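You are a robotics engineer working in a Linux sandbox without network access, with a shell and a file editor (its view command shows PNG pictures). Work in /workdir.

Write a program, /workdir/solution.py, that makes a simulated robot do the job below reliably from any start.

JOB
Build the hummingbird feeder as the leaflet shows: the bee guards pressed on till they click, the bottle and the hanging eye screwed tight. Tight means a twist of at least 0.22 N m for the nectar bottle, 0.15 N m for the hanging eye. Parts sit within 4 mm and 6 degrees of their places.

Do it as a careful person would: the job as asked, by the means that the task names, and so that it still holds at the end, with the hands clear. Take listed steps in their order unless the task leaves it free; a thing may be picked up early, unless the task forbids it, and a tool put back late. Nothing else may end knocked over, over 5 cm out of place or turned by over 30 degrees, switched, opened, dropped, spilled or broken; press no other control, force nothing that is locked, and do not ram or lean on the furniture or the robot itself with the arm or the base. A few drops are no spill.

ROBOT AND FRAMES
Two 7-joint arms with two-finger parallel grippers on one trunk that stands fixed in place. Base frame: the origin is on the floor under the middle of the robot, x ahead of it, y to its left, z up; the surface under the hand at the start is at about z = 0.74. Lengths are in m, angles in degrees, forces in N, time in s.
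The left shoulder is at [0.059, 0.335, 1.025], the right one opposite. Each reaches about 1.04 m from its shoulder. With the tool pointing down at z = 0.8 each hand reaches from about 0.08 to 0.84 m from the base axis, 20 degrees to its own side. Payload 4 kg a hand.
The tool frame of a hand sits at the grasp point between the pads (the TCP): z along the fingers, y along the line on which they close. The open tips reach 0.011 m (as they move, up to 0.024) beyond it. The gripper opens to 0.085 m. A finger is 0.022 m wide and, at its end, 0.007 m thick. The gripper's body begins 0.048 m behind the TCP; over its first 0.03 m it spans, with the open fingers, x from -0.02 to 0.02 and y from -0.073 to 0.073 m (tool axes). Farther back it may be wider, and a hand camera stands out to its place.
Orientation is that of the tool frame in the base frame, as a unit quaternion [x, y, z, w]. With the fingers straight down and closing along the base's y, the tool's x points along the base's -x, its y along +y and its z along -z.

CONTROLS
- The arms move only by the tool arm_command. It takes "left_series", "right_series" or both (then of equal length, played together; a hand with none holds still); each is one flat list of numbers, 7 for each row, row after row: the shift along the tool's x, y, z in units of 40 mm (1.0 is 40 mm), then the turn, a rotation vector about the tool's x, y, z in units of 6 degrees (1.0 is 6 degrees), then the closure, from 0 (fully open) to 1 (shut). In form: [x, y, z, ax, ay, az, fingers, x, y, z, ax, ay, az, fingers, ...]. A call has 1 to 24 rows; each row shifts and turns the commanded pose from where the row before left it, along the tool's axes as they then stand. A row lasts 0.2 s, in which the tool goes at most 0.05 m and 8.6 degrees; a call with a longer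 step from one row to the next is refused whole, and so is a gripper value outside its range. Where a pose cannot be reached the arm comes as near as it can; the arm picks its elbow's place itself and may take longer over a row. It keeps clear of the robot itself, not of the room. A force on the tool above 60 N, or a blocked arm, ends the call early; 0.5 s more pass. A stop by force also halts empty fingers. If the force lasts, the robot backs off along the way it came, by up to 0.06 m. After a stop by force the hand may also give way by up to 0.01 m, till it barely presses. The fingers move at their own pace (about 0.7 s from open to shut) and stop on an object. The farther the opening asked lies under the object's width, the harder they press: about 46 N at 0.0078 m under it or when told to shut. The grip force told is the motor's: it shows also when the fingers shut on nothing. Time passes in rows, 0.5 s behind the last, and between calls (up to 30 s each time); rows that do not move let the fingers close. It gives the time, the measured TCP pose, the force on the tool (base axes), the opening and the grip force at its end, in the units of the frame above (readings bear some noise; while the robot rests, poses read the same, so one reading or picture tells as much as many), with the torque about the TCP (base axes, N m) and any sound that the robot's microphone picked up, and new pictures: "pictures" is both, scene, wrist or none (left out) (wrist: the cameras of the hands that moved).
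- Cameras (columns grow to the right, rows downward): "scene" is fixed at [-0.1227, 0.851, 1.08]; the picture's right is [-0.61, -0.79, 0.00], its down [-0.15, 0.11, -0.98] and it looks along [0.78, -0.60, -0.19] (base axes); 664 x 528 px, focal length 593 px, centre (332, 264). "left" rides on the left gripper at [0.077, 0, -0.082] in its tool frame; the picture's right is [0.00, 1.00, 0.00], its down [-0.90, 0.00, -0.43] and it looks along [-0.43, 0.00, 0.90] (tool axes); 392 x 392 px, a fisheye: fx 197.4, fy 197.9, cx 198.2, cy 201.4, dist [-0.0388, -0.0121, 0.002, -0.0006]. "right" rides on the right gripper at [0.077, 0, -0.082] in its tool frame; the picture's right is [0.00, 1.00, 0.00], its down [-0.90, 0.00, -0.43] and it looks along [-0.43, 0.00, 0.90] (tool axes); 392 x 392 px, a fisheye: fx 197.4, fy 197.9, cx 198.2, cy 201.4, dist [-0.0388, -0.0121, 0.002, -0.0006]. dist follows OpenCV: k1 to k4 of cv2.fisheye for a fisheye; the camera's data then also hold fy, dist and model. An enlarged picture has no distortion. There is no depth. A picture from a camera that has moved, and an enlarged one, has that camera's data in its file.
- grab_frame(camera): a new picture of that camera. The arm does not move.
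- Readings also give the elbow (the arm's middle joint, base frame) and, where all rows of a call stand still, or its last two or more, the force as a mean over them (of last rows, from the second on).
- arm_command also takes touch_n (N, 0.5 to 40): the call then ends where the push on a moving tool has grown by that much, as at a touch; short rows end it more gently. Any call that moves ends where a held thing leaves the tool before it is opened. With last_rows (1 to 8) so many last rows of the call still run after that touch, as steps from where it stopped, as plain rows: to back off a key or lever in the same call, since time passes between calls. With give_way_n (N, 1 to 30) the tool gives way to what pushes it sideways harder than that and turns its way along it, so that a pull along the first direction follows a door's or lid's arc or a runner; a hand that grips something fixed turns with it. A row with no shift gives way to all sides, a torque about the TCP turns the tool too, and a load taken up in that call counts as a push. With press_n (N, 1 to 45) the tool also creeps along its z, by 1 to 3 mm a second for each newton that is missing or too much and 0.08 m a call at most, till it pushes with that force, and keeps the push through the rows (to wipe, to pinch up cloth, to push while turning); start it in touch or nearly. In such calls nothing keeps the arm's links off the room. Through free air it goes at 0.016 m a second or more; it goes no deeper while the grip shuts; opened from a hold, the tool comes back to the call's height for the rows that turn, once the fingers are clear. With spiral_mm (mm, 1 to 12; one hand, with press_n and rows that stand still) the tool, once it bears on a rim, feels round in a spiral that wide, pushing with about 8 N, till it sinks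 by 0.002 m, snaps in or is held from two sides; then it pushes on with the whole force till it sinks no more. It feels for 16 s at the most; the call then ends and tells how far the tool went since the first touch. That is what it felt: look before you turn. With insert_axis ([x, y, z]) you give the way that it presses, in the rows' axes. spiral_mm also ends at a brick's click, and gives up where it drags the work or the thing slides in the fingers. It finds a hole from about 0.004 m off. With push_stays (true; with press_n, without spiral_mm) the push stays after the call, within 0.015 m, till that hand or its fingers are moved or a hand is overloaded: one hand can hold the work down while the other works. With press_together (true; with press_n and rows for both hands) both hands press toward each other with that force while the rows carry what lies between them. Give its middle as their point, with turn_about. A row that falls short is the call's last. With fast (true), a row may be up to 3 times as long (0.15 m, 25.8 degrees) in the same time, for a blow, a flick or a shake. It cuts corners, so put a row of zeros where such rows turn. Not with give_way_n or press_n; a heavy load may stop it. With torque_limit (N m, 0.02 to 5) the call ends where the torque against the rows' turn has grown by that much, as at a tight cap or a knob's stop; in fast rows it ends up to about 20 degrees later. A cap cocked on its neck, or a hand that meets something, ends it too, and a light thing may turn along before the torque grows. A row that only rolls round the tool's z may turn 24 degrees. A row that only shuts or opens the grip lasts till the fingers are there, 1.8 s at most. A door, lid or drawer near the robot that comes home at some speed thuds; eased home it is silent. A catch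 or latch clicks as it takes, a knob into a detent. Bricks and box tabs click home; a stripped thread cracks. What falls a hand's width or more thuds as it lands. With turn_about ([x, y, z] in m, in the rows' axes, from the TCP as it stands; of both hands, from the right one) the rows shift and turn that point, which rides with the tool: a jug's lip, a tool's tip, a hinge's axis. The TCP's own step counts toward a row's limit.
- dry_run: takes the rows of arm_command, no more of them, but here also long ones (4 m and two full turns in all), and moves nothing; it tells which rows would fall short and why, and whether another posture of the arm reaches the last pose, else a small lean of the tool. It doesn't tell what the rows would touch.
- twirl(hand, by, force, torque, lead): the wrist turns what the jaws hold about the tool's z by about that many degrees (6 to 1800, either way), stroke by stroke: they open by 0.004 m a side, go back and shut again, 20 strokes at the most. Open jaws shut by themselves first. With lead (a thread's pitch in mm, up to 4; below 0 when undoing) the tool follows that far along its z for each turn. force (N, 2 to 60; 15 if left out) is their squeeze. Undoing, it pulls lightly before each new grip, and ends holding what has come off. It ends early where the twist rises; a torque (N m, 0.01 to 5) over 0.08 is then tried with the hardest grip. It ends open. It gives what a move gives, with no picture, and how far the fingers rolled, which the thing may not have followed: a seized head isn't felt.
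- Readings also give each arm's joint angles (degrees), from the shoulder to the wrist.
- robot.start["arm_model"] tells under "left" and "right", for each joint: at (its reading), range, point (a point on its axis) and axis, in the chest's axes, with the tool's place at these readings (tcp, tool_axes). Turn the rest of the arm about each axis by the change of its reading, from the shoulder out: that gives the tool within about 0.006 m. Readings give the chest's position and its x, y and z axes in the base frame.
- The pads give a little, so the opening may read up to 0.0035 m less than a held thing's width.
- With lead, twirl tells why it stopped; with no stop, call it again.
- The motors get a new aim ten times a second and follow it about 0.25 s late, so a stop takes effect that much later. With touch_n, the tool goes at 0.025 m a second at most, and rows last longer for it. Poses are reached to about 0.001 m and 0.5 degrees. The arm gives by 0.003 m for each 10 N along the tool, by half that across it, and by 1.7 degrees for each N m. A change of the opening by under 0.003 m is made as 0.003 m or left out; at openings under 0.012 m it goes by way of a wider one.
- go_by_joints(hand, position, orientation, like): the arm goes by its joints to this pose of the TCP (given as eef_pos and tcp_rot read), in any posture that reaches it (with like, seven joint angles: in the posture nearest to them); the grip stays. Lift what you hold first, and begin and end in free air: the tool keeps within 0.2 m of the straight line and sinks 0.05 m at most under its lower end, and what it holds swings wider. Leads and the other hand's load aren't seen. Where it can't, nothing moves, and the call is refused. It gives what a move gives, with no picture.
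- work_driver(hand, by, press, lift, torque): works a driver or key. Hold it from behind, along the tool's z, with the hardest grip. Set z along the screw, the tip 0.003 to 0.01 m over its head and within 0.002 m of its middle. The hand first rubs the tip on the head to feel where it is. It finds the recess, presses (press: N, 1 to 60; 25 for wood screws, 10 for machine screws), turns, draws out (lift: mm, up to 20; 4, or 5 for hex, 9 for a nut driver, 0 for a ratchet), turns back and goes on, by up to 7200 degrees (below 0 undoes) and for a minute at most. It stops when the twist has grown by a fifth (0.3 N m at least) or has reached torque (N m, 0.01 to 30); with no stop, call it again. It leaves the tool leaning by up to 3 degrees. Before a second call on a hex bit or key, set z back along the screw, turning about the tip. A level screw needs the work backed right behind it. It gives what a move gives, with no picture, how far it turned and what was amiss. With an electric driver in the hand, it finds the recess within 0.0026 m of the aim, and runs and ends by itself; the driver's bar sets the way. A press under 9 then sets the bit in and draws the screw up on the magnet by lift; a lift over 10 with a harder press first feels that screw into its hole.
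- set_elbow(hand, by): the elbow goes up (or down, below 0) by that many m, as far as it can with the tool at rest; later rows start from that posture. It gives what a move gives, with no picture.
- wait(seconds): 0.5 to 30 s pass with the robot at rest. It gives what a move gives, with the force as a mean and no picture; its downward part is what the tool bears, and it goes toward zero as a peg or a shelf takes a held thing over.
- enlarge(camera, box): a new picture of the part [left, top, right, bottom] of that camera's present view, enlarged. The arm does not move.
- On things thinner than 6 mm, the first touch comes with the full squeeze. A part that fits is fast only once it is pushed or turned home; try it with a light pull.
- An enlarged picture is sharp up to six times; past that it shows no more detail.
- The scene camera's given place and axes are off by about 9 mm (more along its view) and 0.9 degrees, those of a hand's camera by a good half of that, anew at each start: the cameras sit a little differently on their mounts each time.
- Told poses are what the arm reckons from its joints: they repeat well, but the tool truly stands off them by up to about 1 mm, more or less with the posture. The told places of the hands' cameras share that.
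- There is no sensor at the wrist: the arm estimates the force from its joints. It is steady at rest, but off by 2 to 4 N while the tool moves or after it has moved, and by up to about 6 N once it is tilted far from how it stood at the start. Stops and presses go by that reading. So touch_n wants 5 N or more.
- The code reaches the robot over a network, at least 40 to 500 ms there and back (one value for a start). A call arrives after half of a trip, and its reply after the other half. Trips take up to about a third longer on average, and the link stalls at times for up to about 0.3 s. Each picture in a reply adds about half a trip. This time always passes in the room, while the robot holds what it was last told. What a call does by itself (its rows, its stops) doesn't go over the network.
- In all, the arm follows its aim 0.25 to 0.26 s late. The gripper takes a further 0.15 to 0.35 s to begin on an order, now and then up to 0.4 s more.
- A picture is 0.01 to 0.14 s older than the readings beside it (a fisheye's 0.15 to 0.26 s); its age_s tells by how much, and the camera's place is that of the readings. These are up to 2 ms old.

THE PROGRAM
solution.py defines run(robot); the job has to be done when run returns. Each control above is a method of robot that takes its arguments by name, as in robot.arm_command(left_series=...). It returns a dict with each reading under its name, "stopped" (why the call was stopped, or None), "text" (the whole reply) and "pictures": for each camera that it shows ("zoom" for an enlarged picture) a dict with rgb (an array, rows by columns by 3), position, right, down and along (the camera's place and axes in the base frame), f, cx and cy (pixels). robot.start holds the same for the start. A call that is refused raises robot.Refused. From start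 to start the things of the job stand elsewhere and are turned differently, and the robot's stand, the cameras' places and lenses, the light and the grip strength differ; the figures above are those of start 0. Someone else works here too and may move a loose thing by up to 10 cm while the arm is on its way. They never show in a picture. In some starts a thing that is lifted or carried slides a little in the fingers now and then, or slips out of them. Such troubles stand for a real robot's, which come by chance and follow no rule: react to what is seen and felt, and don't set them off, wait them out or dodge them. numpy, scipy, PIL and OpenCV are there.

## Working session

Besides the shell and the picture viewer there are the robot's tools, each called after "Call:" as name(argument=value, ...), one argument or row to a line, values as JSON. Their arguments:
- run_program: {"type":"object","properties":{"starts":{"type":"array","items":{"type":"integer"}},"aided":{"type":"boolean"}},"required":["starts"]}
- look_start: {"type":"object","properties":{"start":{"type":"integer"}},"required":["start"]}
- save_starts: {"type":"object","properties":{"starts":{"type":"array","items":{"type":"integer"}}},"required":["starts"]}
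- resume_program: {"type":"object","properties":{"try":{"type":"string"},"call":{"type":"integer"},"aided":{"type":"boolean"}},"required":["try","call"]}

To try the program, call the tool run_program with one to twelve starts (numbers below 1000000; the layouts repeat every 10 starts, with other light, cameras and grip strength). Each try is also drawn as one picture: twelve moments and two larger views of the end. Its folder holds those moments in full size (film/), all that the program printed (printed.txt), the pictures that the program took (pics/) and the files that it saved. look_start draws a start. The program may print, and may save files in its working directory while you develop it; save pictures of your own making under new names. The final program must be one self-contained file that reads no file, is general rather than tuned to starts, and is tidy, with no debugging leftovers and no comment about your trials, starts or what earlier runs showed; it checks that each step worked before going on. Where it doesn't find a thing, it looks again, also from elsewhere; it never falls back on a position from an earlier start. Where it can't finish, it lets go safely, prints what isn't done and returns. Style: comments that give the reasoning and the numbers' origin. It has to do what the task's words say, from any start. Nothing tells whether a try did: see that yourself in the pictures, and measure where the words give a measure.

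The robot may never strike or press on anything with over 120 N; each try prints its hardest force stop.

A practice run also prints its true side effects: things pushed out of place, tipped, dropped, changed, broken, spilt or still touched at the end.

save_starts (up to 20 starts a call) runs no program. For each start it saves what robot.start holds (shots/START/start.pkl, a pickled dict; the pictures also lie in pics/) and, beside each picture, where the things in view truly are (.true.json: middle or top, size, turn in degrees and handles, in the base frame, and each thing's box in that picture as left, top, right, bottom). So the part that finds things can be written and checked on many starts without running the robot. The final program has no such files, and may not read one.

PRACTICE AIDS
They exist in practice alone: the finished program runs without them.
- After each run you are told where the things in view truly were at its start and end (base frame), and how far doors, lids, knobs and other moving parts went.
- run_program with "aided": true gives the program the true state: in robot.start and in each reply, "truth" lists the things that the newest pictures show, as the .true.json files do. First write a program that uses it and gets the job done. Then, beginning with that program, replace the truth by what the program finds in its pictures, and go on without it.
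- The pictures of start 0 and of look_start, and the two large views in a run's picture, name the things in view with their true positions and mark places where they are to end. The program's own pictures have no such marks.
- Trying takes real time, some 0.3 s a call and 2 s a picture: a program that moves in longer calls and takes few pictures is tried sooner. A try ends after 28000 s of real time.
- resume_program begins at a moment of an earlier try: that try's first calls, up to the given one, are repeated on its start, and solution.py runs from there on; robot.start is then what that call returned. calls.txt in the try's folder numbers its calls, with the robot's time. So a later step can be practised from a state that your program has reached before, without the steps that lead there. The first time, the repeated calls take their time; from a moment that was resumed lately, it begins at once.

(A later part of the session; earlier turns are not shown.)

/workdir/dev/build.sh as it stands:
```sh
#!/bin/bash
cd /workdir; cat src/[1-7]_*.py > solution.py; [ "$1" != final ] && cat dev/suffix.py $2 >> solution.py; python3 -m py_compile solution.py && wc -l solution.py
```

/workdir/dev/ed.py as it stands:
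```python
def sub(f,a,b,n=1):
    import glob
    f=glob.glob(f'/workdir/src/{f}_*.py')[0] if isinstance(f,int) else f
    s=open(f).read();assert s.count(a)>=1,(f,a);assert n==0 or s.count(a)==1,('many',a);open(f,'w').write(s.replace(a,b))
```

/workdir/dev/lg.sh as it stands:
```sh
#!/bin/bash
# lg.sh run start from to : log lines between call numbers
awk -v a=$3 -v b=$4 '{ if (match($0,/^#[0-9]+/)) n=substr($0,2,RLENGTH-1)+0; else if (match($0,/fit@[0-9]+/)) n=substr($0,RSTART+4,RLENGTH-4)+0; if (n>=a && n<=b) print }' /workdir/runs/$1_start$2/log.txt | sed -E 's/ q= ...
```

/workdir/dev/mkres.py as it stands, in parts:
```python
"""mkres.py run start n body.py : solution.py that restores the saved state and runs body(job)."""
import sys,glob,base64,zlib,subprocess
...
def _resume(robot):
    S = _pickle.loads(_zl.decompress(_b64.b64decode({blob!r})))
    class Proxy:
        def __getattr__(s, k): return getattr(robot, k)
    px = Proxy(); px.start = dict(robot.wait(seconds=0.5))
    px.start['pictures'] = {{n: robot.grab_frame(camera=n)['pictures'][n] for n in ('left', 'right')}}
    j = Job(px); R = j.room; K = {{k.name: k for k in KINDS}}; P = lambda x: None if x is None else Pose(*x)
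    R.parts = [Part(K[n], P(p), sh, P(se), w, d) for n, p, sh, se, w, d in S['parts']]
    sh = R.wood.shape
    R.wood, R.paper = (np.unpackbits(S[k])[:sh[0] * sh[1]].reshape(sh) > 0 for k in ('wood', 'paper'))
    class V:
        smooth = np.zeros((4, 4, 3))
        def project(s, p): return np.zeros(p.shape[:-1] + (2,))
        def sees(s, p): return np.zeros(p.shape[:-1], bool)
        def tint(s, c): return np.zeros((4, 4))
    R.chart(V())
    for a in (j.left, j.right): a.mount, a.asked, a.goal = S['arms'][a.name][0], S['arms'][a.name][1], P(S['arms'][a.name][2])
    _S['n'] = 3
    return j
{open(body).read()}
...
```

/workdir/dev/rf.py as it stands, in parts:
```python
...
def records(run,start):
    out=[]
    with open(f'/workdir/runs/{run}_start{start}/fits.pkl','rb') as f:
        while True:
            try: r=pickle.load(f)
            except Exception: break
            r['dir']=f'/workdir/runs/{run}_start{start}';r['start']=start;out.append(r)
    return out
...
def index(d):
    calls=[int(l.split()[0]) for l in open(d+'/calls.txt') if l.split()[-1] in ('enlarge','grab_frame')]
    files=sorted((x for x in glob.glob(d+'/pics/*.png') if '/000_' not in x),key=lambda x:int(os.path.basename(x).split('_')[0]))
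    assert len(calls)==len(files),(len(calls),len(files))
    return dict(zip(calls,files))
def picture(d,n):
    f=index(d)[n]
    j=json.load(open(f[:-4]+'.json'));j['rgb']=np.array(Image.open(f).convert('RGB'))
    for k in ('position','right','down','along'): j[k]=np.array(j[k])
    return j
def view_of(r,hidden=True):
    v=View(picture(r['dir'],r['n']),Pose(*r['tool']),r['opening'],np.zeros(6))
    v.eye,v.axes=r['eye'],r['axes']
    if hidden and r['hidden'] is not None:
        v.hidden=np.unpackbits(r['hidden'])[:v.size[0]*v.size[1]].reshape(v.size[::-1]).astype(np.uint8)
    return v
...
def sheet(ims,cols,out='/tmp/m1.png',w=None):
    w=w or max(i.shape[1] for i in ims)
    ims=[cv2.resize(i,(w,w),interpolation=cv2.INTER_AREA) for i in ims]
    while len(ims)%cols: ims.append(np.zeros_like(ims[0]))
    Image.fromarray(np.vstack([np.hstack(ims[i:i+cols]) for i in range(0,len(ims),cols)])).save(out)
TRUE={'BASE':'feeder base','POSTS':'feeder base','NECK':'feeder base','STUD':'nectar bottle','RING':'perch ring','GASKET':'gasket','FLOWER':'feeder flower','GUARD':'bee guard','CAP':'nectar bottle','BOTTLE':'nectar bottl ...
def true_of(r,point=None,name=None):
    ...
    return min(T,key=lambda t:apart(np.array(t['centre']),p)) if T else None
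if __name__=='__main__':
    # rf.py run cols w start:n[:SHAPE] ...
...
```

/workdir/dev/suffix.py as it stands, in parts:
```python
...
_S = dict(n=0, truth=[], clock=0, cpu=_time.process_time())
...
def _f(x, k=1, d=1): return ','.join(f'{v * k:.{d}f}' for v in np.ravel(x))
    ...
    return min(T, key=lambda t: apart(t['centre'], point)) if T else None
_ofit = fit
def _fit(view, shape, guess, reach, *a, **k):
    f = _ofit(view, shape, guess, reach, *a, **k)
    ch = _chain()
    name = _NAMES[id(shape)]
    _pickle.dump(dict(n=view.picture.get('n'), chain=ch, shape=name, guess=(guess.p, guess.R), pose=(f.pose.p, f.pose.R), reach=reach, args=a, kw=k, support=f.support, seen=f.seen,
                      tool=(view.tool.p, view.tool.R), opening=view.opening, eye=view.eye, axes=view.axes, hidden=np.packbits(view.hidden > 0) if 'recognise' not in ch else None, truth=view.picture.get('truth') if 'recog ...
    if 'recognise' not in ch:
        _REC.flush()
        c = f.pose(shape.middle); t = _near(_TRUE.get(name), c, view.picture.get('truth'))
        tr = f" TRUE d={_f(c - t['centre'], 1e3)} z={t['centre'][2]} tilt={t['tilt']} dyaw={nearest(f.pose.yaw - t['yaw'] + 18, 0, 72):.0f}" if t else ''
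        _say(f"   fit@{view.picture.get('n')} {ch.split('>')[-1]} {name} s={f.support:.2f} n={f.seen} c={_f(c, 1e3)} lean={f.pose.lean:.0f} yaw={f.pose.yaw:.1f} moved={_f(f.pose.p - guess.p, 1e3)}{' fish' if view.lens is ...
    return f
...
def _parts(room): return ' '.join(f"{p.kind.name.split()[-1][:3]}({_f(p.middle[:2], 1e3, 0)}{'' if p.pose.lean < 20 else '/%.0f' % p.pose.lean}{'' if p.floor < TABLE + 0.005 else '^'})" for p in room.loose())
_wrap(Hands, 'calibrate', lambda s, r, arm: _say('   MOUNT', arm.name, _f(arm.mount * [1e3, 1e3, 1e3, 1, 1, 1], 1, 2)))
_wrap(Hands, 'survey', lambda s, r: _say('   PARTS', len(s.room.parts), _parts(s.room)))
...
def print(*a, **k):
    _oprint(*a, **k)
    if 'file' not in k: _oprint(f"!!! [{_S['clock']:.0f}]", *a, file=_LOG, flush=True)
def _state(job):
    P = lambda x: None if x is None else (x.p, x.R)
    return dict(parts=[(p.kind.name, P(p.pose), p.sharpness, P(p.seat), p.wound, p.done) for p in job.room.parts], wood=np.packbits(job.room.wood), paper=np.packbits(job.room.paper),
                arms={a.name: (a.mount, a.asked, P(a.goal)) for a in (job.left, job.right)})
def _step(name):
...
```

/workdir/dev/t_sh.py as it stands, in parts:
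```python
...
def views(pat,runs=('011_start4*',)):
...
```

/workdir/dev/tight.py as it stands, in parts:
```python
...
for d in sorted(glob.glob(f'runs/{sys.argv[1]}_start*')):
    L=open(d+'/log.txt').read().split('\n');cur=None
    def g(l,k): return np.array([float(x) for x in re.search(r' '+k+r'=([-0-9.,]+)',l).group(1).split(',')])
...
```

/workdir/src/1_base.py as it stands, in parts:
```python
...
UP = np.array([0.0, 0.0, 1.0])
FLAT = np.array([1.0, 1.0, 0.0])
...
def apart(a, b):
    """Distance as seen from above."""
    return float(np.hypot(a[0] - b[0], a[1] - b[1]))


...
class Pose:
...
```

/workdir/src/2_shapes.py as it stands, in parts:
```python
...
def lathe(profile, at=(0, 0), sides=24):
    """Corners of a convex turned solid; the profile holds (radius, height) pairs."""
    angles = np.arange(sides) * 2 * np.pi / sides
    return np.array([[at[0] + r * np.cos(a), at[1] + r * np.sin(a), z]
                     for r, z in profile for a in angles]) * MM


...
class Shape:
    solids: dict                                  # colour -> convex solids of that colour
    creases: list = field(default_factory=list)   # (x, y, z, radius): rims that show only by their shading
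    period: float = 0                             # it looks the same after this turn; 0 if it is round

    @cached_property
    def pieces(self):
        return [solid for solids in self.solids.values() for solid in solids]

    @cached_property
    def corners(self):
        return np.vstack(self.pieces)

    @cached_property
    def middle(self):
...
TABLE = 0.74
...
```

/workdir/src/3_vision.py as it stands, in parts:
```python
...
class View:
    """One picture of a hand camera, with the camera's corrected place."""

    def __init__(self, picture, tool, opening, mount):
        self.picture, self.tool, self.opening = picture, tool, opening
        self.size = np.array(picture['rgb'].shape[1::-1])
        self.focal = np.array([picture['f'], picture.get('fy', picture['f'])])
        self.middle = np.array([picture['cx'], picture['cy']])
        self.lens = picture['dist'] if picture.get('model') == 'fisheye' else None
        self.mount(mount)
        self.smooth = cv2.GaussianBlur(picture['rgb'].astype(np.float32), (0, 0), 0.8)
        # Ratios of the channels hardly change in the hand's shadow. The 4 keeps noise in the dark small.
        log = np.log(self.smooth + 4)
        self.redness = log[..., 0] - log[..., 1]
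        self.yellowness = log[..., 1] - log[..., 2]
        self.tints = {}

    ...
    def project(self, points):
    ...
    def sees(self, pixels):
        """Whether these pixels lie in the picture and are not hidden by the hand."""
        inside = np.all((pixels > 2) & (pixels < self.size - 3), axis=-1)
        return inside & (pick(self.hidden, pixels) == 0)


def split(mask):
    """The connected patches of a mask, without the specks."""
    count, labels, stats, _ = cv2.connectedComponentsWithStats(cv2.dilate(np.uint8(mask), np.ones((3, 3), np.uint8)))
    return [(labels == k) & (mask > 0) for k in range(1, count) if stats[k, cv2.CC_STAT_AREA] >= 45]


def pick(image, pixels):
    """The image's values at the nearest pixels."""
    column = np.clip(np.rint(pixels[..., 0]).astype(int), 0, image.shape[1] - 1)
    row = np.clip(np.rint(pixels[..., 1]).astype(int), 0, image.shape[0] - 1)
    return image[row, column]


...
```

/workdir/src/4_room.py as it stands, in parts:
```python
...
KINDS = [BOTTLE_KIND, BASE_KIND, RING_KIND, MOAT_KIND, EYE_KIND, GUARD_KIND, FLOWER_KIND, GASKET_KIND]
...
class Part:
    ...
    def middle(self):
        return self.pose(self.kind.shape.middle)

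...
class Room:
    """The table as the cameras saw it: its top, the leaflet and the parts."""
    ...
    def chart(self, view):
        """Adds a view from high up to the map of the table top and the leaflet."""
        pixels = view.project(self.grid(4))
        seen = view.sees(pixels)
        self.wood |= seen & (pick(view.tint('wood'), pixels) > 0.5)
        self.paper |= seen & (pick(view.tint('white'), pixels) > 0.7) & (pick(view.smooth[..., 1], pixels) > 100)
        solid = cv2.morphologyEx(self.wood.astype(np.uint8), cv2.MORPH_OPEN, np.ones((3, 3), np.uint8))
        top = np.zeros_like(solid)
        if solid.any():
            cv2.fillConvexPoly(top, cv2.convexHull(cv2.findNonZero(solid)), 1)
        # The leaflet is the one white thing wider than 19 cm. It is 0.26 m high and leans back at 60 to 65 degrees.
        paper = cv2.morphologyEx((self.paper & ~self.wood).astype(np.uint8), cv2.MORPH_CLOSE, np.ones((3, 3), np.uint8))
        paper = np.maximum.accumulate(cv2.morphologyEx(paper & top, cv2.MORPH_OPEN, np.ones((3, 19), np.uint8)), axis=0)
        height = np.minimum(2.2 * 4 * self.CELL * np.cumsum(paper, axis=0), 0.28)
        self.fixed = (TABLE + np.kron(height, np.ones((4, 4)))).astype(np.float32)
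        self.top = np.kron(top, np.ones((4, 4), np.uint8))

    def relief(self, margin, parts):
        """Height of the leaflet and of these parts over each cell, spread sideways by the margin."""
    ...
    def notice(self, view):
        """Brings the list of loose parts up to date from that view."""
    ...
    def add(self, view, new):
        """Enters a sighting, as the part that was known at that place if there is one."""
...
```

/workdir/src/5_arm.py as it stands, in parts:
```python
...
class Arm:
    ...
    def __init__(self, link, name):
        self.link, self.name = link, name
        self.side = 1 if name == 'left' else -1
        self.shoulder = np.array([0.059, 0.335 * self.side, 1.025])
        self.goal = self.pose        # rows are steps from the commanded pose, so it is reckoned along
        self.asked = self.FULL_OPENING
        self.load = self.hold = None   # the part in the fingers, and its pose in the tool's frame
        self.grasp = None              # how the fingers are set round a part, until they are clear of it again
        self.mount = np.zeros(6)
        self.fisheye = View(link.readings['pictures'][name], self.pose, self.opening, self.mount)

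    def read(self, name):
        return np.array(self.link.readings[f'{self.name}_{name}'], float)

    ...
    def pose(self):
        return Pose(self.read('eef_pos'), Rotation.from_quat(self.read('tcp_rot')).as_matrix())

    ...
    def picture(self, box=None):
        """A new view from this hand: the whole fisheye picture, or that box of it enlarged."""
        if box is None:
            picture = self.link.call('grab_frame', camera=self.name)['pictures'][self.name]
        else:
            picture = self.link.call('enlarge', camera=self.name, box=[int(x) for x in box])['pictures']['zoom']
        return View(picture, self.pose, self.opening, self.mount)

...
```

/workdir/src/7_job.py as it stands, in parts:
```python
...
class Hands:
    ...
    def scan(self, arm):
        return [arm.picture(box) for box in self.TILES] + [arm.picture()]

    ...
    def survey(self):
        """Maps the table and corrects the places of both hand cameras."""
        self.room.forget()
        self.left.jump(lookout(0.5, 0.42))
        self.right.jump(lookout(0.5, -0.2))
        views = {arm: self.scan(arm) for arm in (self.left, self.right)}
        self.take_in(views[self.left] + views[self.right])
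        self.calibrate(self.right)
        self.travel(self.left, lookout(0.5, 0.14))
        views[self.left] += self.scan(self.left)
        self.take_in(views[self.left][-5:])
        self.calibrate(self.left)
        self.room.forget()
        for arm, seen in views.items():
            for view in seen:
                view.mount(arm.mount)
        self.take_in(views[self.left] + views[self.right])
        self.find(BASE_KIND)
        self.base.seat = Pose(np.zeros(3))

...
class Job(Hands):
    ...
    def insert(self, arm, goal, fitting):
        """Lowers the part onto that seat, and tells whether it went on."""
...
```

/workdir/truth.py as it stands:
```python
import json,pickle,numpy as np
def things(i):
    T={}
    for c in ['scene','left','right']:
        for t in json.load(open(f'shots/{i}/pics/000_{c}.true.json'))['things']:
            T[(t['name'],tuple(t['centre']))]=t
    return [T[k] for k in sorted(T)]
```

```bash
cd /workdir; export OMP_NUM_THREADS=1 OPENBLAS_NUM_THREADS=1; cat > /tmp/t4.py <<'E'
import sys; sys.path.insert(0,'/workdir/dev')
from rf import *
ims=[]
for s in (81,71,75,76):
    d=f'/workdir/runs/015_start{s}'
    ns=sorted(index(d))
    for n in (ns[0],ns[4],ns[5],ns[9]): ims.append(picture(d,n)['rgb'])
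sheet(ims,4,w=330)
E
python3 /tmp/t4.py; cat > /tmp/t5.py <<'E'
import sys; sys.path.insert(0,'/workdir/dev')
from rf import *
for run,ss in (('012',range(50,58)),('013',range(58,70)),('015',range(70,82))):
  for s in ss:
    d=f'/workdir/runs/{run}_start{s}'; ns=sorted(index(d)); o=[]
    for grp in (ns[:4],ns[5:9]):
        A=[];B=[];L=[]
        for n in grp:
            p=picture(d,n); sm=cv2.GaussianBlur(p['rgb'].astype(np.float32),(0,0),0.8); lg=np.log(sm+4)
            a,b=lg[...,0]-lg[...,1],lg[...,1]-lg[...,2]; m=(b>0.25)&(b<0.9)&(a>0.0)&(a<0.5)
            A.append(a[m]);B.append(b[m]);L.append(sm[...,1][m])
        A,B,L=map(np.concatenate,(A,B,L))
        o.append('a %.2f b %.2f(%.2f-%.2f) g %3.0f'%(np.median(A),np.median(B),*np.percentile(B,[10,90]),np.median(L)))
    print(s,' | '.join(o))
E
python3 /tmp/t5.py
```

```text
50 a 0.23 b 0.42(0.35-0.49) g 111 | a 0.20 b 0.42(0.36-0.48) g 119
51 a 0.22 b 0.46(0.39-0.54) g 130 | a 0.19 b 0.47(0.42-0.54) g 146
52 a 0.21 b 0.48(0.41-0.55) g 136 | a 0.25 b 0.51(0.43-0.58) g 128
53 a 0.22 b 0.43(0.36-0.50) g 132 | a 0.20 b 0.43(0.37-0.50) g 101
54 a 0.26 b 0.49(0.42-0.56) g 119 | a 0.22 b 0.48(0.43-0.54) g 116
55 a 0.19 b 0.44(0.38-0.51) g 122 | a 0.18 b 0.44(0.39-0.51) g 132
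56 a 0.16 b 0.45(0.35-0.54) g 177 | a 0.12 b 0.45(0.37-0.52) g 176
57 a 0.18 b 0.41(0.34-0.47) g 140 | a 0.16 b 0.41(0.36-0.47) g 137
58 a 0.19 b 0.49(0.42-0.57) g 137 | a 0.18 b 0.49(0.43-0.56) g 138
59 a 0.17 b 0.41(0.33-0.49) g 153 | a 0.18 b 0.40(0.34-0.48) g 153
60 a 0.29 b 0.49(0.42-0.57) g 106 | a 0.23 b 0.45(0.40-0.51) g 117
61 a 0.23 b 0.48(0.42-0.55) g 119 | a 0.24 b 0.50(0.45-0.56) g 112
62 a 0.17 b 0.41(0.35-0.48) g 125 | a 0.18 b 0.42(0.36-0.48) g 118
63 a 0.21 b 0.46(0.39-0.52) g 141 | a 0.20 b 0.45(0.39-0.51) g 116
64 a 0.19 b 0.45(0.38-0.52) g 142 | a 0.19 b 0.44(0.39-0.50) g 130
65 a 0.16 b 0.44(0.37-0.51) g 141 | a 0.19 b 0.44(0.38-0.50) g 112
66 a 0.41 b 0.57(0.49-0.65) g 111 | a 0.18 b 0.44(0.39-0.50) g 113
67 a 0.22 b 0.47(0.41-0.54) g 124 | a 0.24 b 0.49(0.44-0.56) g 108
68 a 0.19 b 0.43(0.36-0.50) g 119 | a 0.21 b 0.43(0.37-0.49) g 136
69 a 0.20 b 0.46(0.38-0.54) g 161 | a 0.23 b 0.46(0.39-0.54) g 144
70 a 0.21 b 0.46(0.39-0.53) g 125 | a 0.19 b 0.45(0.40-0.51) g 124
71 a 0.15 b 0.39(0.33-0.46) g 122 | a 0.14 b 0.39(0.34-0.46) g 138
72 a 0.23 b 0.50(0.44-0.58) g 127 | a 0.21 b 0.49(0.43-0.56) g 106
73 a 0.16 b 0.46(0.39-0.53) g 118 | a 0.22 b 0.48(0.43-0.55) g 118
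74 a 0.19 b 0.38(0.33-0.45) g 122 | a 0.18 b 0.41(0.35-0.47) g  96
75 a 0.16 b 0.39(0.31-0.46) g 157 | a 0.17 b 0.38(0.32-0.46) g 107
76 a 0.19 b 0.39(0.31-0.47) g 145 | a 0.16 b 0.37(0.31-0.45) g 146
77 a 0.23 b 0.45(0.39-0.53) g 105 | a 0.21 b 0.44(0.39-0.52) g 101
78 a 0.16 b 0.43(0.35-0.52) g 147 | a 0.14 b 0.42(0.37-0.49) g 144
79 a 0.25 b 0.48(0.42-0.56) g 102 | a 0.20 b 0.45(0.39-0.52) g 111
80 a 0.26 b 0.49(0.41-0.56) g 122 | a 0.25 b 0.47(0.41-0.53) g 125
81 a 0.17 b 0.41(0.35-0.48) g 137 | a 0.14 b 0.40(0.34-0.47) g 123
```

View /tmp/m1.png

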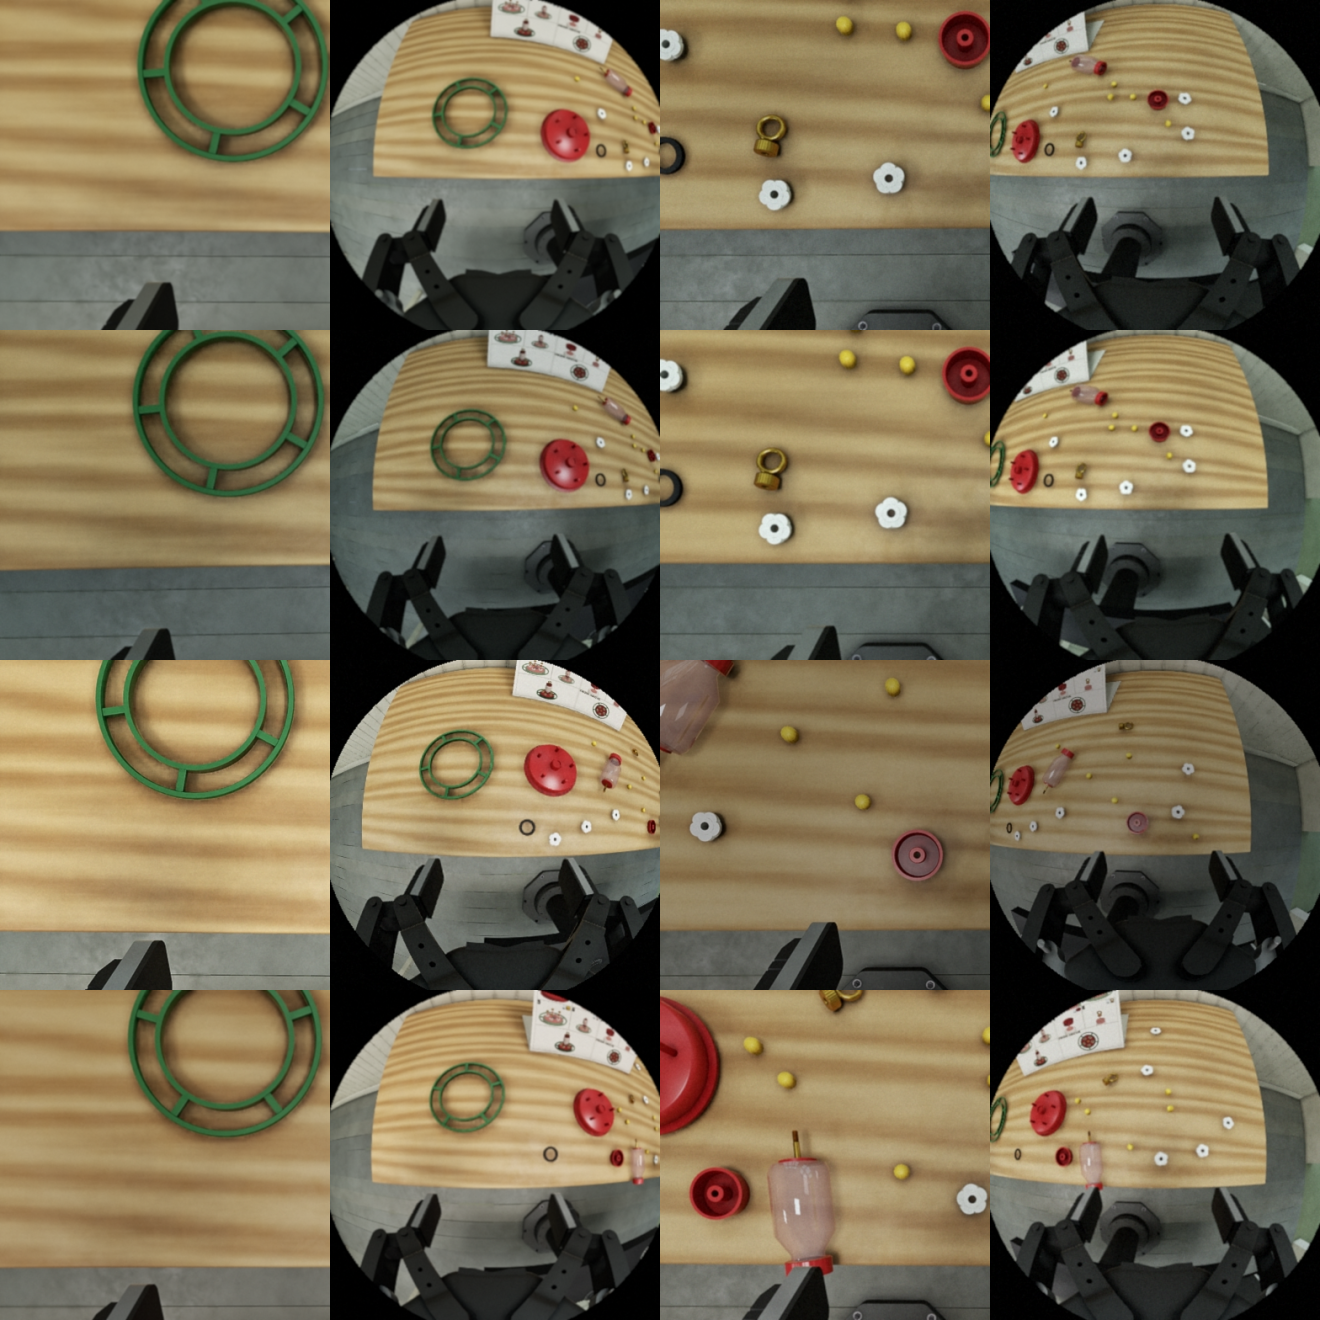

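```bash
cd /workdir; export OMP_NUM_THREADS=1 OPENBLAS_NUM_THREADS=1; cat > /tmp/t6.py <<'E'
import sys; sys.path.insert(0,'/workdir/dev')
from rf import *
rows=[]
for run,ss in (('012',range(50,58)),('013',range(58,70)),('015',range(70,82))):
  for s in ss:
    R=records(run,s); d=R[0]['dir']; ns=sorted(index(d))
    for cam,grp in (('l',ns[:4]),('r',ns[5:9])):
        A=[]
        for n in grp:
            p=picture(d,n); lg=np.log(cv2.GaussianBlur(p['rgb'].astype(np.float32),(0,0),0.8)+4)
            a,b=lg[...,0]-lg[...,1],lg[...,1]-lg[...,2]; m=(b>0.22)&(b<0.9)&(a>0.0)&(a<0.6); A.append(np.c_[a[m],b[m]])
        sv=np.median(np.vstack(A),axis=0)
        W=[];F=[];seen=set()
        for r in R:
            if r['shape']=='FLOWER' and r['chain'].endswith('calibrate') and r['support']>0.6 and r['n'] not in seen and (r['n']<ns[15])==(cam=='r'):
                seen.add(r['n']); v=view_of(r); P=Pose(*r['pose'])
                u=v.project(P(lathe([(9,14)]))); F.append([np.median(pick(v.redness,u)),np.median(pick(v.yellowness,u)),np.median(pick(v.smooth[...,1],u))])
                u=v.project(P(lathe([(28,0),(33,0)]))); u=u[v.sees(u)]; W.append([np.median(pick(v.redness,u)),np.median(pick(v.yellowness,u)),np.median(pick(v.smooth[...,1],u))])
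        if W: rows.append([*sv,*np.median(W,0),*np.median(F,0)]); print(s,cam,np.round(rows[-1],2).tolist()) if s in(56,66,71,72,75,76,81) else 0
X=np.array(rows); np.set_printoptions(precision=2,suppress=True)
print('survey a b | wood a b g | white a b g'); print(X.mean(0),X.std(0),X.min(0),X.max(0),sep='\n')
for k in (0,1): print('slope white~survey',np.polyfit(X[:,k],X[:,5+k],1),'resid',np.std(X[:,5+k]-X[:,k]),' wood~survey',np.polyfit(X[:,k],X[:,2+k],1),'white-wood',np.std(X[:,5+k]-X[:,2+k]))
E
python3 /tmp/t6.py; cat > dev/t_map.py <<'E'
"""t_map.py run starts: replays the survey (first 15 pictures) with the present source; prints misses and draws the maps."""
import sys; sys.path[:0]=['/workdir/dev','/workdir']
from rf import *
import truth,re
def survey_views(run,s):
    d=f'/workdir/runs/{run}_start{s}'; log=open(d+'/log.txt').read(); ns=sorted(index(d))
    M={h:np.array(x.split(','),float)*[1e-3,1e-3,1e-3,1,1,1] for h,x in re.findall(r'MOUNT (\w+) (\S+)',log)[::-1]}
    third=int(re.search(r'#(\d+) \S+ \S*survey>travel>go>glide l',log)[1])
    out=[]
    for h,grp in (('left',ns[:5]),('left',[n for n in ns if n>third][:5]),('right',ns[5:10])):
        for n in grp:
            p=picture(d,n); A=np.array([p['right'],p['down'],p['along']])
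            if grp.index(n)==0:
                q=picture(d,grp[-1]); B=np.array([q['right'],q['down'],q['along']])
                Rt=B.T@np.array([[0,1,0],[-0.9026,0,-0.4305],[-0.4305,0,0.9026]]); U,_,V=np.linalg.svd(Rt); Rt=U@V
                tool=Pose(q['position']-Rt@[0.077,0,-0.082],Rt)
            out.append((h,p,tool,M.get(h,np.zeros(6))))
    return out
def make(vs): return [View(p,t,0.0852,m) for h,p,t,m in vs]
if __name__=='__main__':
  ims=[]
  for a in sys.argv[1:]:
    run,s=a.split(':');s=int(s);V=make(survey_views(run,s));R=Room()
    for v in V: R.chart(v)
    for v in sorted(V,key=lambda v:v.lens is not None): R.notice(v)
    T=[t for t in truth.things(s%10) if t['name'].replace('feeder flower','flower') in [k.name for k in KINDS]]
    nm=lambda t:t['name'].replace('feeder flower','flower')
    ok=lambda p,t:p.kind.name==nm(t) and apart(p.middle,t['centre'])<0.015
    miss=sorted({f"{nm(t).split()[-1][:3]}({t['centre'][0]},{t['centre'][1]})" for t in T if not any(ok(p,t) for p in R.parts)})
    false=[f"{p.kind.name.split()[-1][:3]}({p.middle[0]:.2f},{p.middle[1]:.2f})" for p in R.parts if not any(ok(p,t) for t in T)]
    lean=[f"{p.kind.name.split()[-1][:3]}/{p.pose.lean:.0f}" for p in R.parts if abs(p.pose.lean-p.kind.leans[0])>5]
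    up=np.argwhere(R.fixed>TABLE+0.001)*R.CELL+R.CORNER; top=np.argwhere(R.top)*R.CELL+R.CORNER
    print(a,'leaflet x>%.2f y %.2f..%.2f'%(up[:,0].min(),up[:,1].min(),up[:,1].max()) if len(up) else 'NO LEAFLET','edge %.2f'%np.median([top[np.abs(top[:,1]-y)<0.002,0].min() for y in (-0.3,0,0.3,0.6)]),'miss',*miss,'false',*false,*lean,flush=True)
    H=R.relief(0.0,R.parts);im=cv2.applyColorMap(np.clip(np.sqrt((H-TABLE+1e-6)/0.3)*255,0,255).astype(np.uint8),cv2.COLORMAP_JET)[::-1,::-1,::-1].copy();im[R.top[::-1,::-1]==0]//=3;ims.append(im)
  sheet(ims[:12],4,w=300)
E
python3 dev/t_map.py 015:81 015:71 015:75 015:76 015:74 015:78 015:80 015:70
```

```text
56 r [0.11999999731779099, 0.44999998807907104, 0.15000000596046448, 0.49000000953674316, 125.19999694824219, -0.03999999910593033, 0.10000000149011612, 204.92999267578125]
66 r [0.18000000715255737, 0.4399999976158142, 0.1599999964237213, 0.44999998807907104, 76.02999877929688, -0.05999999865889549, 0.07999999821186066, 141.92999267578125]
71 l [0.15000000596046448, 0.38999998569488525, 0.11999999731779099, 0.3400000035762787, 120.55000305175781, -0.05000000074505806, 0.029999999329447746, 200.0]
71 r [0.14000000059604645, 0.38999998569488525, 0.11999999731779099, 0.3400000035762787, 120.9000015258789, -0.05000000074505806, 0.029999999329447746, 195.30999755859375]
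72 r [0.20999999344348907, 0.49000000953674316, 0.23000000417232513, 0.49000000953674316, 92.11000061035156, -0.019999999552965164, 0.10000000149011612, 165.8000030517578]
75 l [0.1599999964237213, 0.3799999952316284, 0.1599999964237213, 0.36000001430511475, 133.08999633789062, -0.009999999776482582, 0.029999999329447746, 200.5]
75 r [0.17000000178813934, 0.3799999952316284, 0.1899999976158142, 0.4099999964237213, 76.30999755859375, -0.019999999552965164, 0.029999999329447746, 138.52000427246094]
76 r [0.1599999964237213, 0.3700000047683716, 0.1899999976158142, 0.38999998569488525, 101.91000366210938, -0.019999999552965164, 0.029999999329447746, 174.08999633789062]
81 l [0.17000000178813934, 0.4099999964237213, 0.17000000178813934, 0.38999998569488525, 135.83999633789062, -0.029999999329447746, 0.03999999910593033, 201.99000549316406]
81 r [0.14000000059604645, 0.4000000059604645, 0.12999999523162842, 0.36000001430511475, 116.77999877929688, -0.05000000074505806, 0.019999999552965164, 181.0500030517578]
survey a b | wood a b g | white a b g
[  0.19   0.44   0.19   0.43 107.84  -0.02   0.06 182.06]
[ 0.03  0.03  0.03  0.04 18.65  0.02  0.03 20.77]
[  0.12   0.37   0.12   0.34  73.51  -0.08   0.01 138.52]
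[  0.26   0.5    0.27   0.52 148.51   0.04   0.13 223.15]
slope white~survey [ 0.52 -0.12] resid 0.023731185  wood~survey [0.88 0.02] white-wood 0.02360152
slope white~survey [ 0.74 -0.26] resid 0.014884207  wood~survey [ 1.02 -0.02] white-wood 0.02025071
015:81 leaflet x>0.51 y -0.10..0.46 edge 0.51 miss bot(0.843,0.014) eye(0.611,0.003) flo(0.547,-0.004) gua(0.723,-0.077) gua(0.761,-0.083) false flo/180
015:71 leaflet x>0.51 y -0.11..0.45 edge 0.51 miss bot(0.843,0.014) eye(0.611,0.003) flo(0.547,-0.004) flo(0.703,0.107) gas(0.59,0.118) gua(0.723,-0.077) gua(0.761,-0.083) false
015:75 leaflet x>0.47 y -0.08..0.37 edge 0.46 miss bot(0.693,0.093) flo(0.574,0.073) gua(0.674,-0.015) gua(0.798,0.122) false
015:76 leaflet x>0.48 y -0.10..0.32 edge 0.46 miss bot(0.528,-0.04) eye(0.751,-0.073) gua(0.657,-0.014) gua(0.693,0.021) moa(0.537,0.053) false
015:74 leaflet x>0.93 y -0.10..0.33 edge 0.46 miss false
015:78 leaflet x>0.89 y -0.04..0.40 edge 0.46 miss false
015:80 leaflet x>0.93 y -0.06..0.37 edge 0.46 miss false gua/155
015:70 leaflet x>0.93 y -0.06..0.37 edge 0.46 miss false
```

```bash
cd /workdir; export OMP_NUM_THREADS=1 OPENBLAS_NUM_THREADS=1; cat > /tmp/t7.py <<'E'
import sys; sys.path.insert(0,'/workdir/dev')
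from rf import *
def med(rgb):
    lg=np.log(cv2.GaussianBlur(rgb.astype(np.float32),(0,0),0.8)+4)
    a,b=lg[...,0]-lg[...,1],lg[...,1]-lg[...,2]; m=(b>0.22)&(b<0.9)&(a>0.0)&(a<0.6)&(rgb[...,1]>40)
    return np.array([np.median(a[m]),np.median(b[m])]),m.mean()
E=[]
for run,ss in (('012',range(50,58)),('013',range(58,70)),('015',range(70,82))):
  for s in ss:
    d=f'/workdir/runs/{run}_start{s}'; ns=sorted(index(d))
    for cam,grp in (('left',ns[:4]),('right',ns[5:9])):
        f=glob.glob(f'{d}/pics/000_{cam}.png')
        st,share=med(np.array(Image.open(f[0]).convert('RGB')))
        sv=np.median([med(picture(d,n)['rgb'])[0] for n in grp],0); E.append([*(st-sv),share])
        if np.abs(st-sv).max()>0.035: print(s,cam,st.round(2),sv.round(2))
print(np.mean(E,0).round(3),np.std(E,0).round(3),np.min(E,0).round(3))
d='/workdir/runs/013_start66';ns=sorted(index(d))
sheet([np.array(Image.open(f'{d}/pics/000_{c}.png').convert('RGB')) for c in('left','right')]+[picture(d,n)['rgb'] for n in (ns[4],ns[9],ns[19],ns[0])],3,w=330)
E
python3 /tmp/t7.py
```

```text
51 right [0.15 0.43] [0.19 0.47]
52 left [0.17 0.45] [0.21 0.48]
54 left [0.21 0.45] [0.26 0.48]
54 right [0.18 0.45] [0.22 0.48]
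55 left [0.15 0.4 ] [0.19 0.44]
55 right [0.15 0.41] [0.18 0.45]
56 left [0.12 0.37] [0.16 0.45]
56 right [0.09 0.38] [0.13 0.45]
57 left [0.14 0.37] [0.18 0.4 ]
58 left [0.13 0.42] [0.2  0.49]
58 right [0.13 0.43] [0.18 0.49]
59 left [0.12 0.36] [0.17 0.41]
59 right [0.14 0.35] [0.18 0.41]
61 right [0.2  0.46] [0.23 0.5 ]
63 left [0.17 0.42] [0.21 0.45]
66 left [0.27 0.35] [0.41 0.57]
67 left [0.18 0.43] [0.22 0.47]
67 right [0.19 0.45] [0.24 0.49]
68 left [0.15 0.39] [0.19 0.42]
69 left [0.15 0.4 ] [0.21 0.46]
69 right [0.19 0.42] [0.22 0.46]
70 left [0.18 0.42] [0.22 0.46]
73 left [0.13 0.42] [0.16 0.46]
75 left [0.13 0.34] [0.17 0.38]
75 right [0.13 0.33] [0.17 0.39]
76 left [0.15 0.35] [0.19 0.39]
77 left [0.2  0.42] [0.23 0.45]
78 left [0.11 0.36] [0.16 0.43]
78 right [0.09 0.36] [0.14 0.42]
79 left [0.2  0.45] [0.25 0.48]
80 left [0.22 0.45] [0.26 0.49]
[-0.036 -0.038  0.281] [0.016 0.027 0.04 ] [-0.135 -0.218  0.211]
```

View /tmp/m1.png

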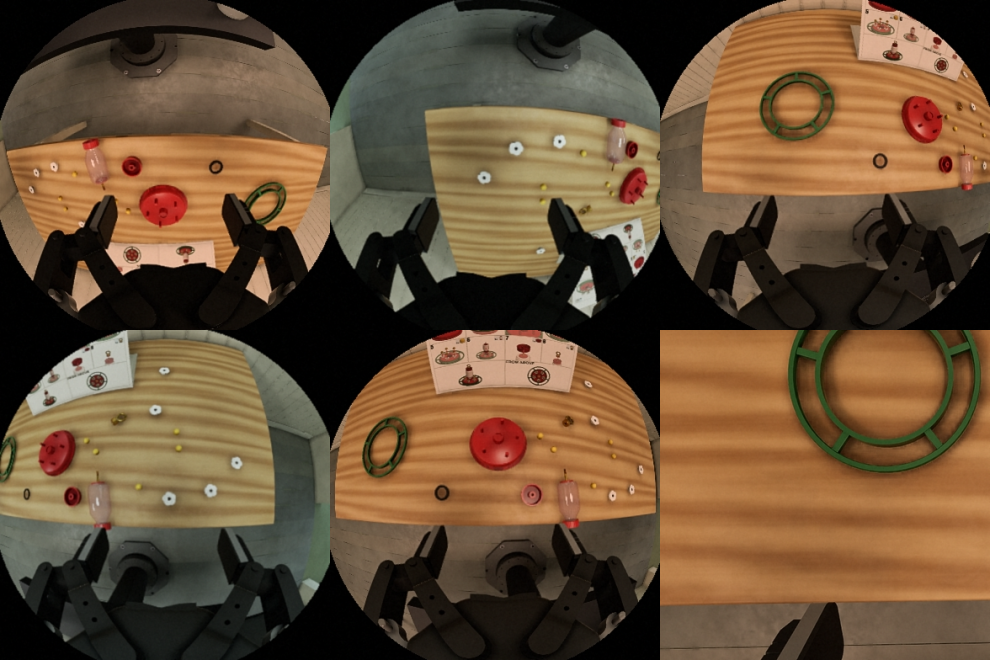

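```bash
cd /workdir/dev; export OMP_NUM_THREADS=1 OPENBLAS_NUM_THREADS=1; python3 - <<'E'
from ed import sub
sub(3,'''    """One picture of a hand camera, with the camera's corrected place."""

    def __init__(self, picture, tool, opening, mount):''','''    """One picture of a hand camera, with the camera's place and colours corrected."""
    WOOD = np.array([155, 125, 77])   # the table as an average camera shows it

    def __init__(self, picture, tool, opening, mount, gains=1):''')
sub(3,"cv2.GaussianBlur(picture['rgb'].astype(np.float32), (0, 0), 0.8)","cv2.GaussianBlur(np.float32(picture['rgb'] * gains), (0, 0), 0.8)")
sub(3,'''    @cached_property
    def hidden(self):''','''    def balance(self):
        """The gains that take out the camera's colour cast. Most of the table ahead of the hand is bare wood."""
        ahead = np.stack(np.meshgrid(np.linspace(0.04, 0.3, 40), np.linspace(-0.2, 0.2, 40), [0]), -1).reshape(-1, 3)
        return self.WOOD / np.median(pick(self.smooth, self.project(self.tool.p * FLAT + UP * TABLE + ahead)), axis=0)

    @cached_property
    def hidden(self):''')
sub(5,"        self.mount = np.zeros(6)\n","        self.mount, self.gains = np.zeros(6), np.ones(3)   # corrections of the camera's place and colours\n")
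sub(5,"return View(picture, self.pose, self.opening, self.mount)","return View(picture, self.pose, self.opening, self.mount, self.gains)")
sub(7,"""        views = {arm: self.scan(arm) for arm in (self.left, self.right)}
""","""        views = {}
        for arm in (self.left, self.right):
            arm.gains = arm.gains * arm.picture().balance()
            views[arm] = self.scan(arm)
""")
sub(4,"(pick(view.tint('white'), pixels) > 0.7)","(pick(view.tint('white'), pixels) > 0.85)")
sub('t_map.py',"def make(vs): return [View(p,t,0.0852,m) for h,p,t,m in vs]","""def make(vs):
    G={h:View(p,t,0.0852,m*0).balance() for h,p,t,m in (vs[4],vs[14])}
    return [View(p,t,0.0852,m,G[h]) for h,p,t,m in vs]""")
sub('t_map.py',"ns=sorted(index(d))\n","ns=sorted(index(d))\n    if int(run)>15: ns=ns[1:6]+ns[7:]\n")
sub('suffix.py',"eye=view.eye, axes=view.axes,","eye=view.eye, axes=view.axes, gains=view.gains_,")
sub('suffix.py',"_ofit = fit\n","""_oview = View.__init__
def _vinit(self, picture, tool, opening, mount, gains=1):
    _oview(self, picture, tool, opening, mount, gains); self.gains_ = gains
View.__init__ = _vinit
_ofit = fit
""")
sub('suffix.py',"(a.mount, a.asked, P(a.goal))","(a.mount, a.asked, P(a.goal), a.gains)")
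sub('suffix.py',"_f(arm.mount * [1e3, 1e3, 1e3, 1, 1, 1], 1, 2))","_f(arm.mount * [1e3, 1e3, 1e3, 1, 1, 1], 1, 2), 'gains', _f(arm.gains, 1, 2))")
sub('rf.py',"r['opening'],np.zeros(6))","r['opening'],np.zeros(6),r.get('gains',1))")
sub('mkres.py',"    _S['n'] = 3\n","    for a in (j.left, j.right): a.gains = (list(S['arms'][a.name]) + [np.ones(3)])[3]\n    _S['n'] = 3\n")
E
cd ..; (python3 dev/t_map.py $(for s in 50 51 52 53 54 55 56 57; do echo 012:$s; done; for s in 58 59 60 61 62 63 64 65; do echo 013:$s; done) > /tmp/a.txt 2>&1 &  python3 dev/t_map.py $(for s in 66 67 68 69; do echo 013:$s; done; for s in $(seq 70 81); do echo 015:$s; done) > /tmp/b.txt 2>&1; wait); cat /tmp/a.txt /tmp/b.txt
```

```text
012:50 leaflet x>0.93 y -0.06..0.37 edge 0.46 miss false
012:51 leaflet x>0.95 y 0.01..0.46 edge 0.51 miss false
012:52 leaflet x>0.90 y 0.07..0.53 edge 0.46 miss false
012:53 leaflet x>0.88 y -0.12..0.30 edge 0.46 miss false
012:54 leaflet x>0.93 y -0.10..0.32 edge 0.46 miss false
012:55 leaflet x>0.94 y -0.06..0.38 edge 0.46 miss false gua/180
012:56 leaflet x>0.87 y -0.10..0.32 edge 0.46 miss false
012:57 leaflet x>0.97 y -0.13..0.30 edge 0.51 miss false
013:58 leaflet x>0.89 y -0.04..0.40 edge 0.46 miss false
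013:59 leaflet x>0.94 y 0.06..0.50 edge 0.46 miss false gua/180
013:60 leaflet x>0.93 y -0.06..0.37 edge 0.46 miss false
013:61 leaflet x>0.95 y 0.00..0.45 edge 0.51 miss false
013:62 leaflet x>0.90 y 0.07..0.53 edge 0.46 miss false
013:63 leaflet x>0.88 y -0.13..0.30 edge 0.46 miss false
013:64 leaflet x>0.93 y -0.10..0.32 edge 0.46 miss false
013:65 leaflet x>0.93 y -0.06..0.38 edge 0.46 miss false
013:66 leaflet x>0.88 y -0.10..0.33 edge 0.46 miss false flo(0.41,0.29) flo/60
013:67 leaflet x>0.97 y -0.13..0.30 edge 0.51 miss false gua/180
013:68 leaflet x>0.89 y -0.04..0.40 edge 0.46 miss false
013:69 leaflet x>0.94 y 0.06..0.50 edge 0.45 miss false
015:70 leaflet x>0.93 y -0.06..0.36 edge 0.46 miss false
015:71 leaflet x>0.95 y 0.01..0.45 edge 0.51 miss false
015:72 leaflet x>0.90 y 0.07..0.53 edge 0.46 miss false
015:73 leaflet x>0.88 y -0.12..0.30 edge 0.46 miss false
015:74 leaflet x>0.93 y -0.10..0.33 edge 0.46 miss false
015:75 leaflet x>0.94 y -0.06..0.37 edge 0.46 miss false
015:76 leaflet x>0.87 y -0.09..0.32 edge 0.46 miss false
015:77 leaflet x>0.97 y -0.13..0.30 edge 0.51 miss false
015:78 leaflet x>0.89 y -0.04..0.40 edge 0.46 miss false
015:79 leaflet x>0.94 y 0.05..0.50 edge 0.46 miss false
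015:80 leaflet x>0.93 y -0.06..0.37 edge 0.46 miss false gua/155
015:81 leaflet x>0.95 y 0.01..0.46 edge 0.50 miss false
```

```bash
cd /workdir; dev/lg.sh 015 79 478 513 260 | grep -v "^   fit.*identify" | head -50
```

```text
#479 [597] set_down>GO l n=24 p=618.5,414.6,836.7 yaw=100 tilt=-47.9 F=0.8,-1.3,-1.2 Tz=0.11 w=30.4 gf=19  
#480 [598] set_down>GO l n=2 p=619.2,414.0,790.6 yaw=100 tilt=-47.9 F=2.4,-0.8,-0.8 Tz=-0.27 w=30.4 gf=19  
#481 [600] set_down>feel l n=5 p=621.6,414.5,776.7 yaw=100 tilt=-48.0 F=1.1,-2.5,1.8 Tz=-0.04 w=30.0 gf=19 TOUCH 
#482 [600] set_down>let_go>relax l n=1 p=621.5,414.5,776.7 yaw=100 tilt=-48.0 F=1.3,-2.6,1.4 Tz=-0.04 w=30.0 gf=19  
#483 [602] set_down>let_go>grip l n=1 p=621.5,414.5,776.7 yaw=100 tilt=-48.0 F=1.1,-2.7,1.4 Tz=-0.04 w=48.1 gf=0  
#484 [603] set_down>let_go>glide l n=2 p=615.0,449.5,808.6 yaw=100 tilt=-48.0 F=2.1,-1.7,-1.1 Tz=-0.29 w=48.1 gf=0  
   plan l hanging eye at 625,395,761 style=(0, 0, 0) side=10 cost=1.28 -> seat 705,199,911
#486 [607] take>GO l n=16 p=626.2,394.9,842.3 yaw=10 tilt=-0.1 F=0.2,0.1,0.4 Tz=0.16 w=23.9 gf=0  
   plan l hanging eye at 624,396,761 style=(0, 0, 0) side=13 cost=0.88 -> seat 705,199,911
#489 [609] take>close>GO l n=2 p=623.6,396.3,841.9 yaw=13 tilt=-0.1 F=0.8,0.5,0.0 Tz=-0.08 w=23.9 gf=0  
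#490 [612] take>close>feel l n=13 p=624.5,396.6,782.1 yaw=13 tilt=0.3 F=0.9,0.1,1.4 Tz=-0.04 w=23.9 gf=0  
#491 [613] take>close>grip l n=1 p=624.5,396.6,782.2 yaw=13 tilt=0.2 F=1.2,-0.3,1.3 Tz=-0.03 w=6.1 gf=33  
#492 line_up>travel>go>reaches DRY 'left hand would fall short: row 5, 6, 7, 8, 9, 10, 11, 12, 13 (row 5: joint 7 at its end (1 is at the shoulder); short by 0.021 m and 12.0 degrees; another posture of the arm reaches the last pose)'
#494 [616] line_up>GO l n=11 p=459.4,329.9,1049.4 yaw=0 tilt=10.3 F=-1.0,-1.0,-1.5 Tz=0.14 w=6.1 gf=33  
REFUSED line_up>travel>go>jump go_by_joints was refused: it found no way there; nothing moved
!!! [616] hanging eye: go_by_joints was refused: it found no way there; nothing moved
#495 recover>free>set_down>travel>go>reaches DRY 'left hand would fall short: row 8, 9, 10 (row 8: joint 6, 7 at its end (1 is at the shoulder); short by 0.011 m and 2.0 degrees; another posture of the arm reaches the last pose)'
#497 [618] recover>free>set_down>GO l n=3 p=460.7,330.8,1049.8 yaw=-0 tilt=9.9 F=-1.3,-1.2,-0.5 Tz=-0.01 w=6.1 gf=33  
REFUSED recover>free>set_down>travel>go>jump go_by_joints was refused: it found no way there; nothing moved
#498 recover>free>set_down>travel>go>reaches DRY 'left hand would fall short: row 8, 9, 10 (row 8: joint 6, 7 at its end (1 is at the shoulder); short by 0.01 m and 2.0 degrees; another posture of the arm reaches the last pose)'
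#500 [619] recover>free>set_down>GO l n=3 p=459.3,330.1,1050.6 yaw=0 tilt=9.9 F=-0.7,-0.4,-0.8 Tz=0.11 w=6.1 gf=32  
REFUSED recover>free>set_down>travel>go>jump go_by_joints was refused: it found no way there; nothing moved
#501 recover>free>set_down>travel>go>reaches DRY 'left hand would fall short: row 8, 9, 10 (row 8: joint 6, 7 at its end (1 is at the shoulder); short by 0.01 m and 2.0 degrees; another posture of the arm reaches the last pose)'
#503 [621] recover>free>set_down>GO l n=3 p=459.8,329.2,1049.1 yaw=-0 tilt=10.1 F=-0.3,-0.3,0.0 Tz=0.06 w=6.1 gf=33  
REFUSED recover>free>set_down>travel>go>jump go_by_joints was refused: it found no way there; nothing moved
#504 recover>free>set_down>travel>go>reaches DRY 'left hand would fall short: row 8, 9, 10, 11, 12 (row 8: joint 6, 7 at its end (1 is at the shoulder); short by 0.007 m and 2.0 degrees; another posture of the arm reaches the last pose)'
#506 [622] recover>free>set_down>GO l n=3 p=460.0,330.5,1050.1 yaw=0 tilt=9.9 F=0.1,-0.1,-0.3 Tz=-0.09 w=6.1 gf=33  
REFUSED recover>free>set_down>travel>go>jump go_by_joints was refused: it found no way there; nothing moved
   PARTS 16 eye(463,329^)
#508 [625] go>glide l n=8 p=400.7,560.6,999.8 yaw=20 tilt=0.2 F=1.5,-0.3,0.1 Tz=0.06 w=6.1 gf=32  
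!!! [625] Not done: hanging eye
```

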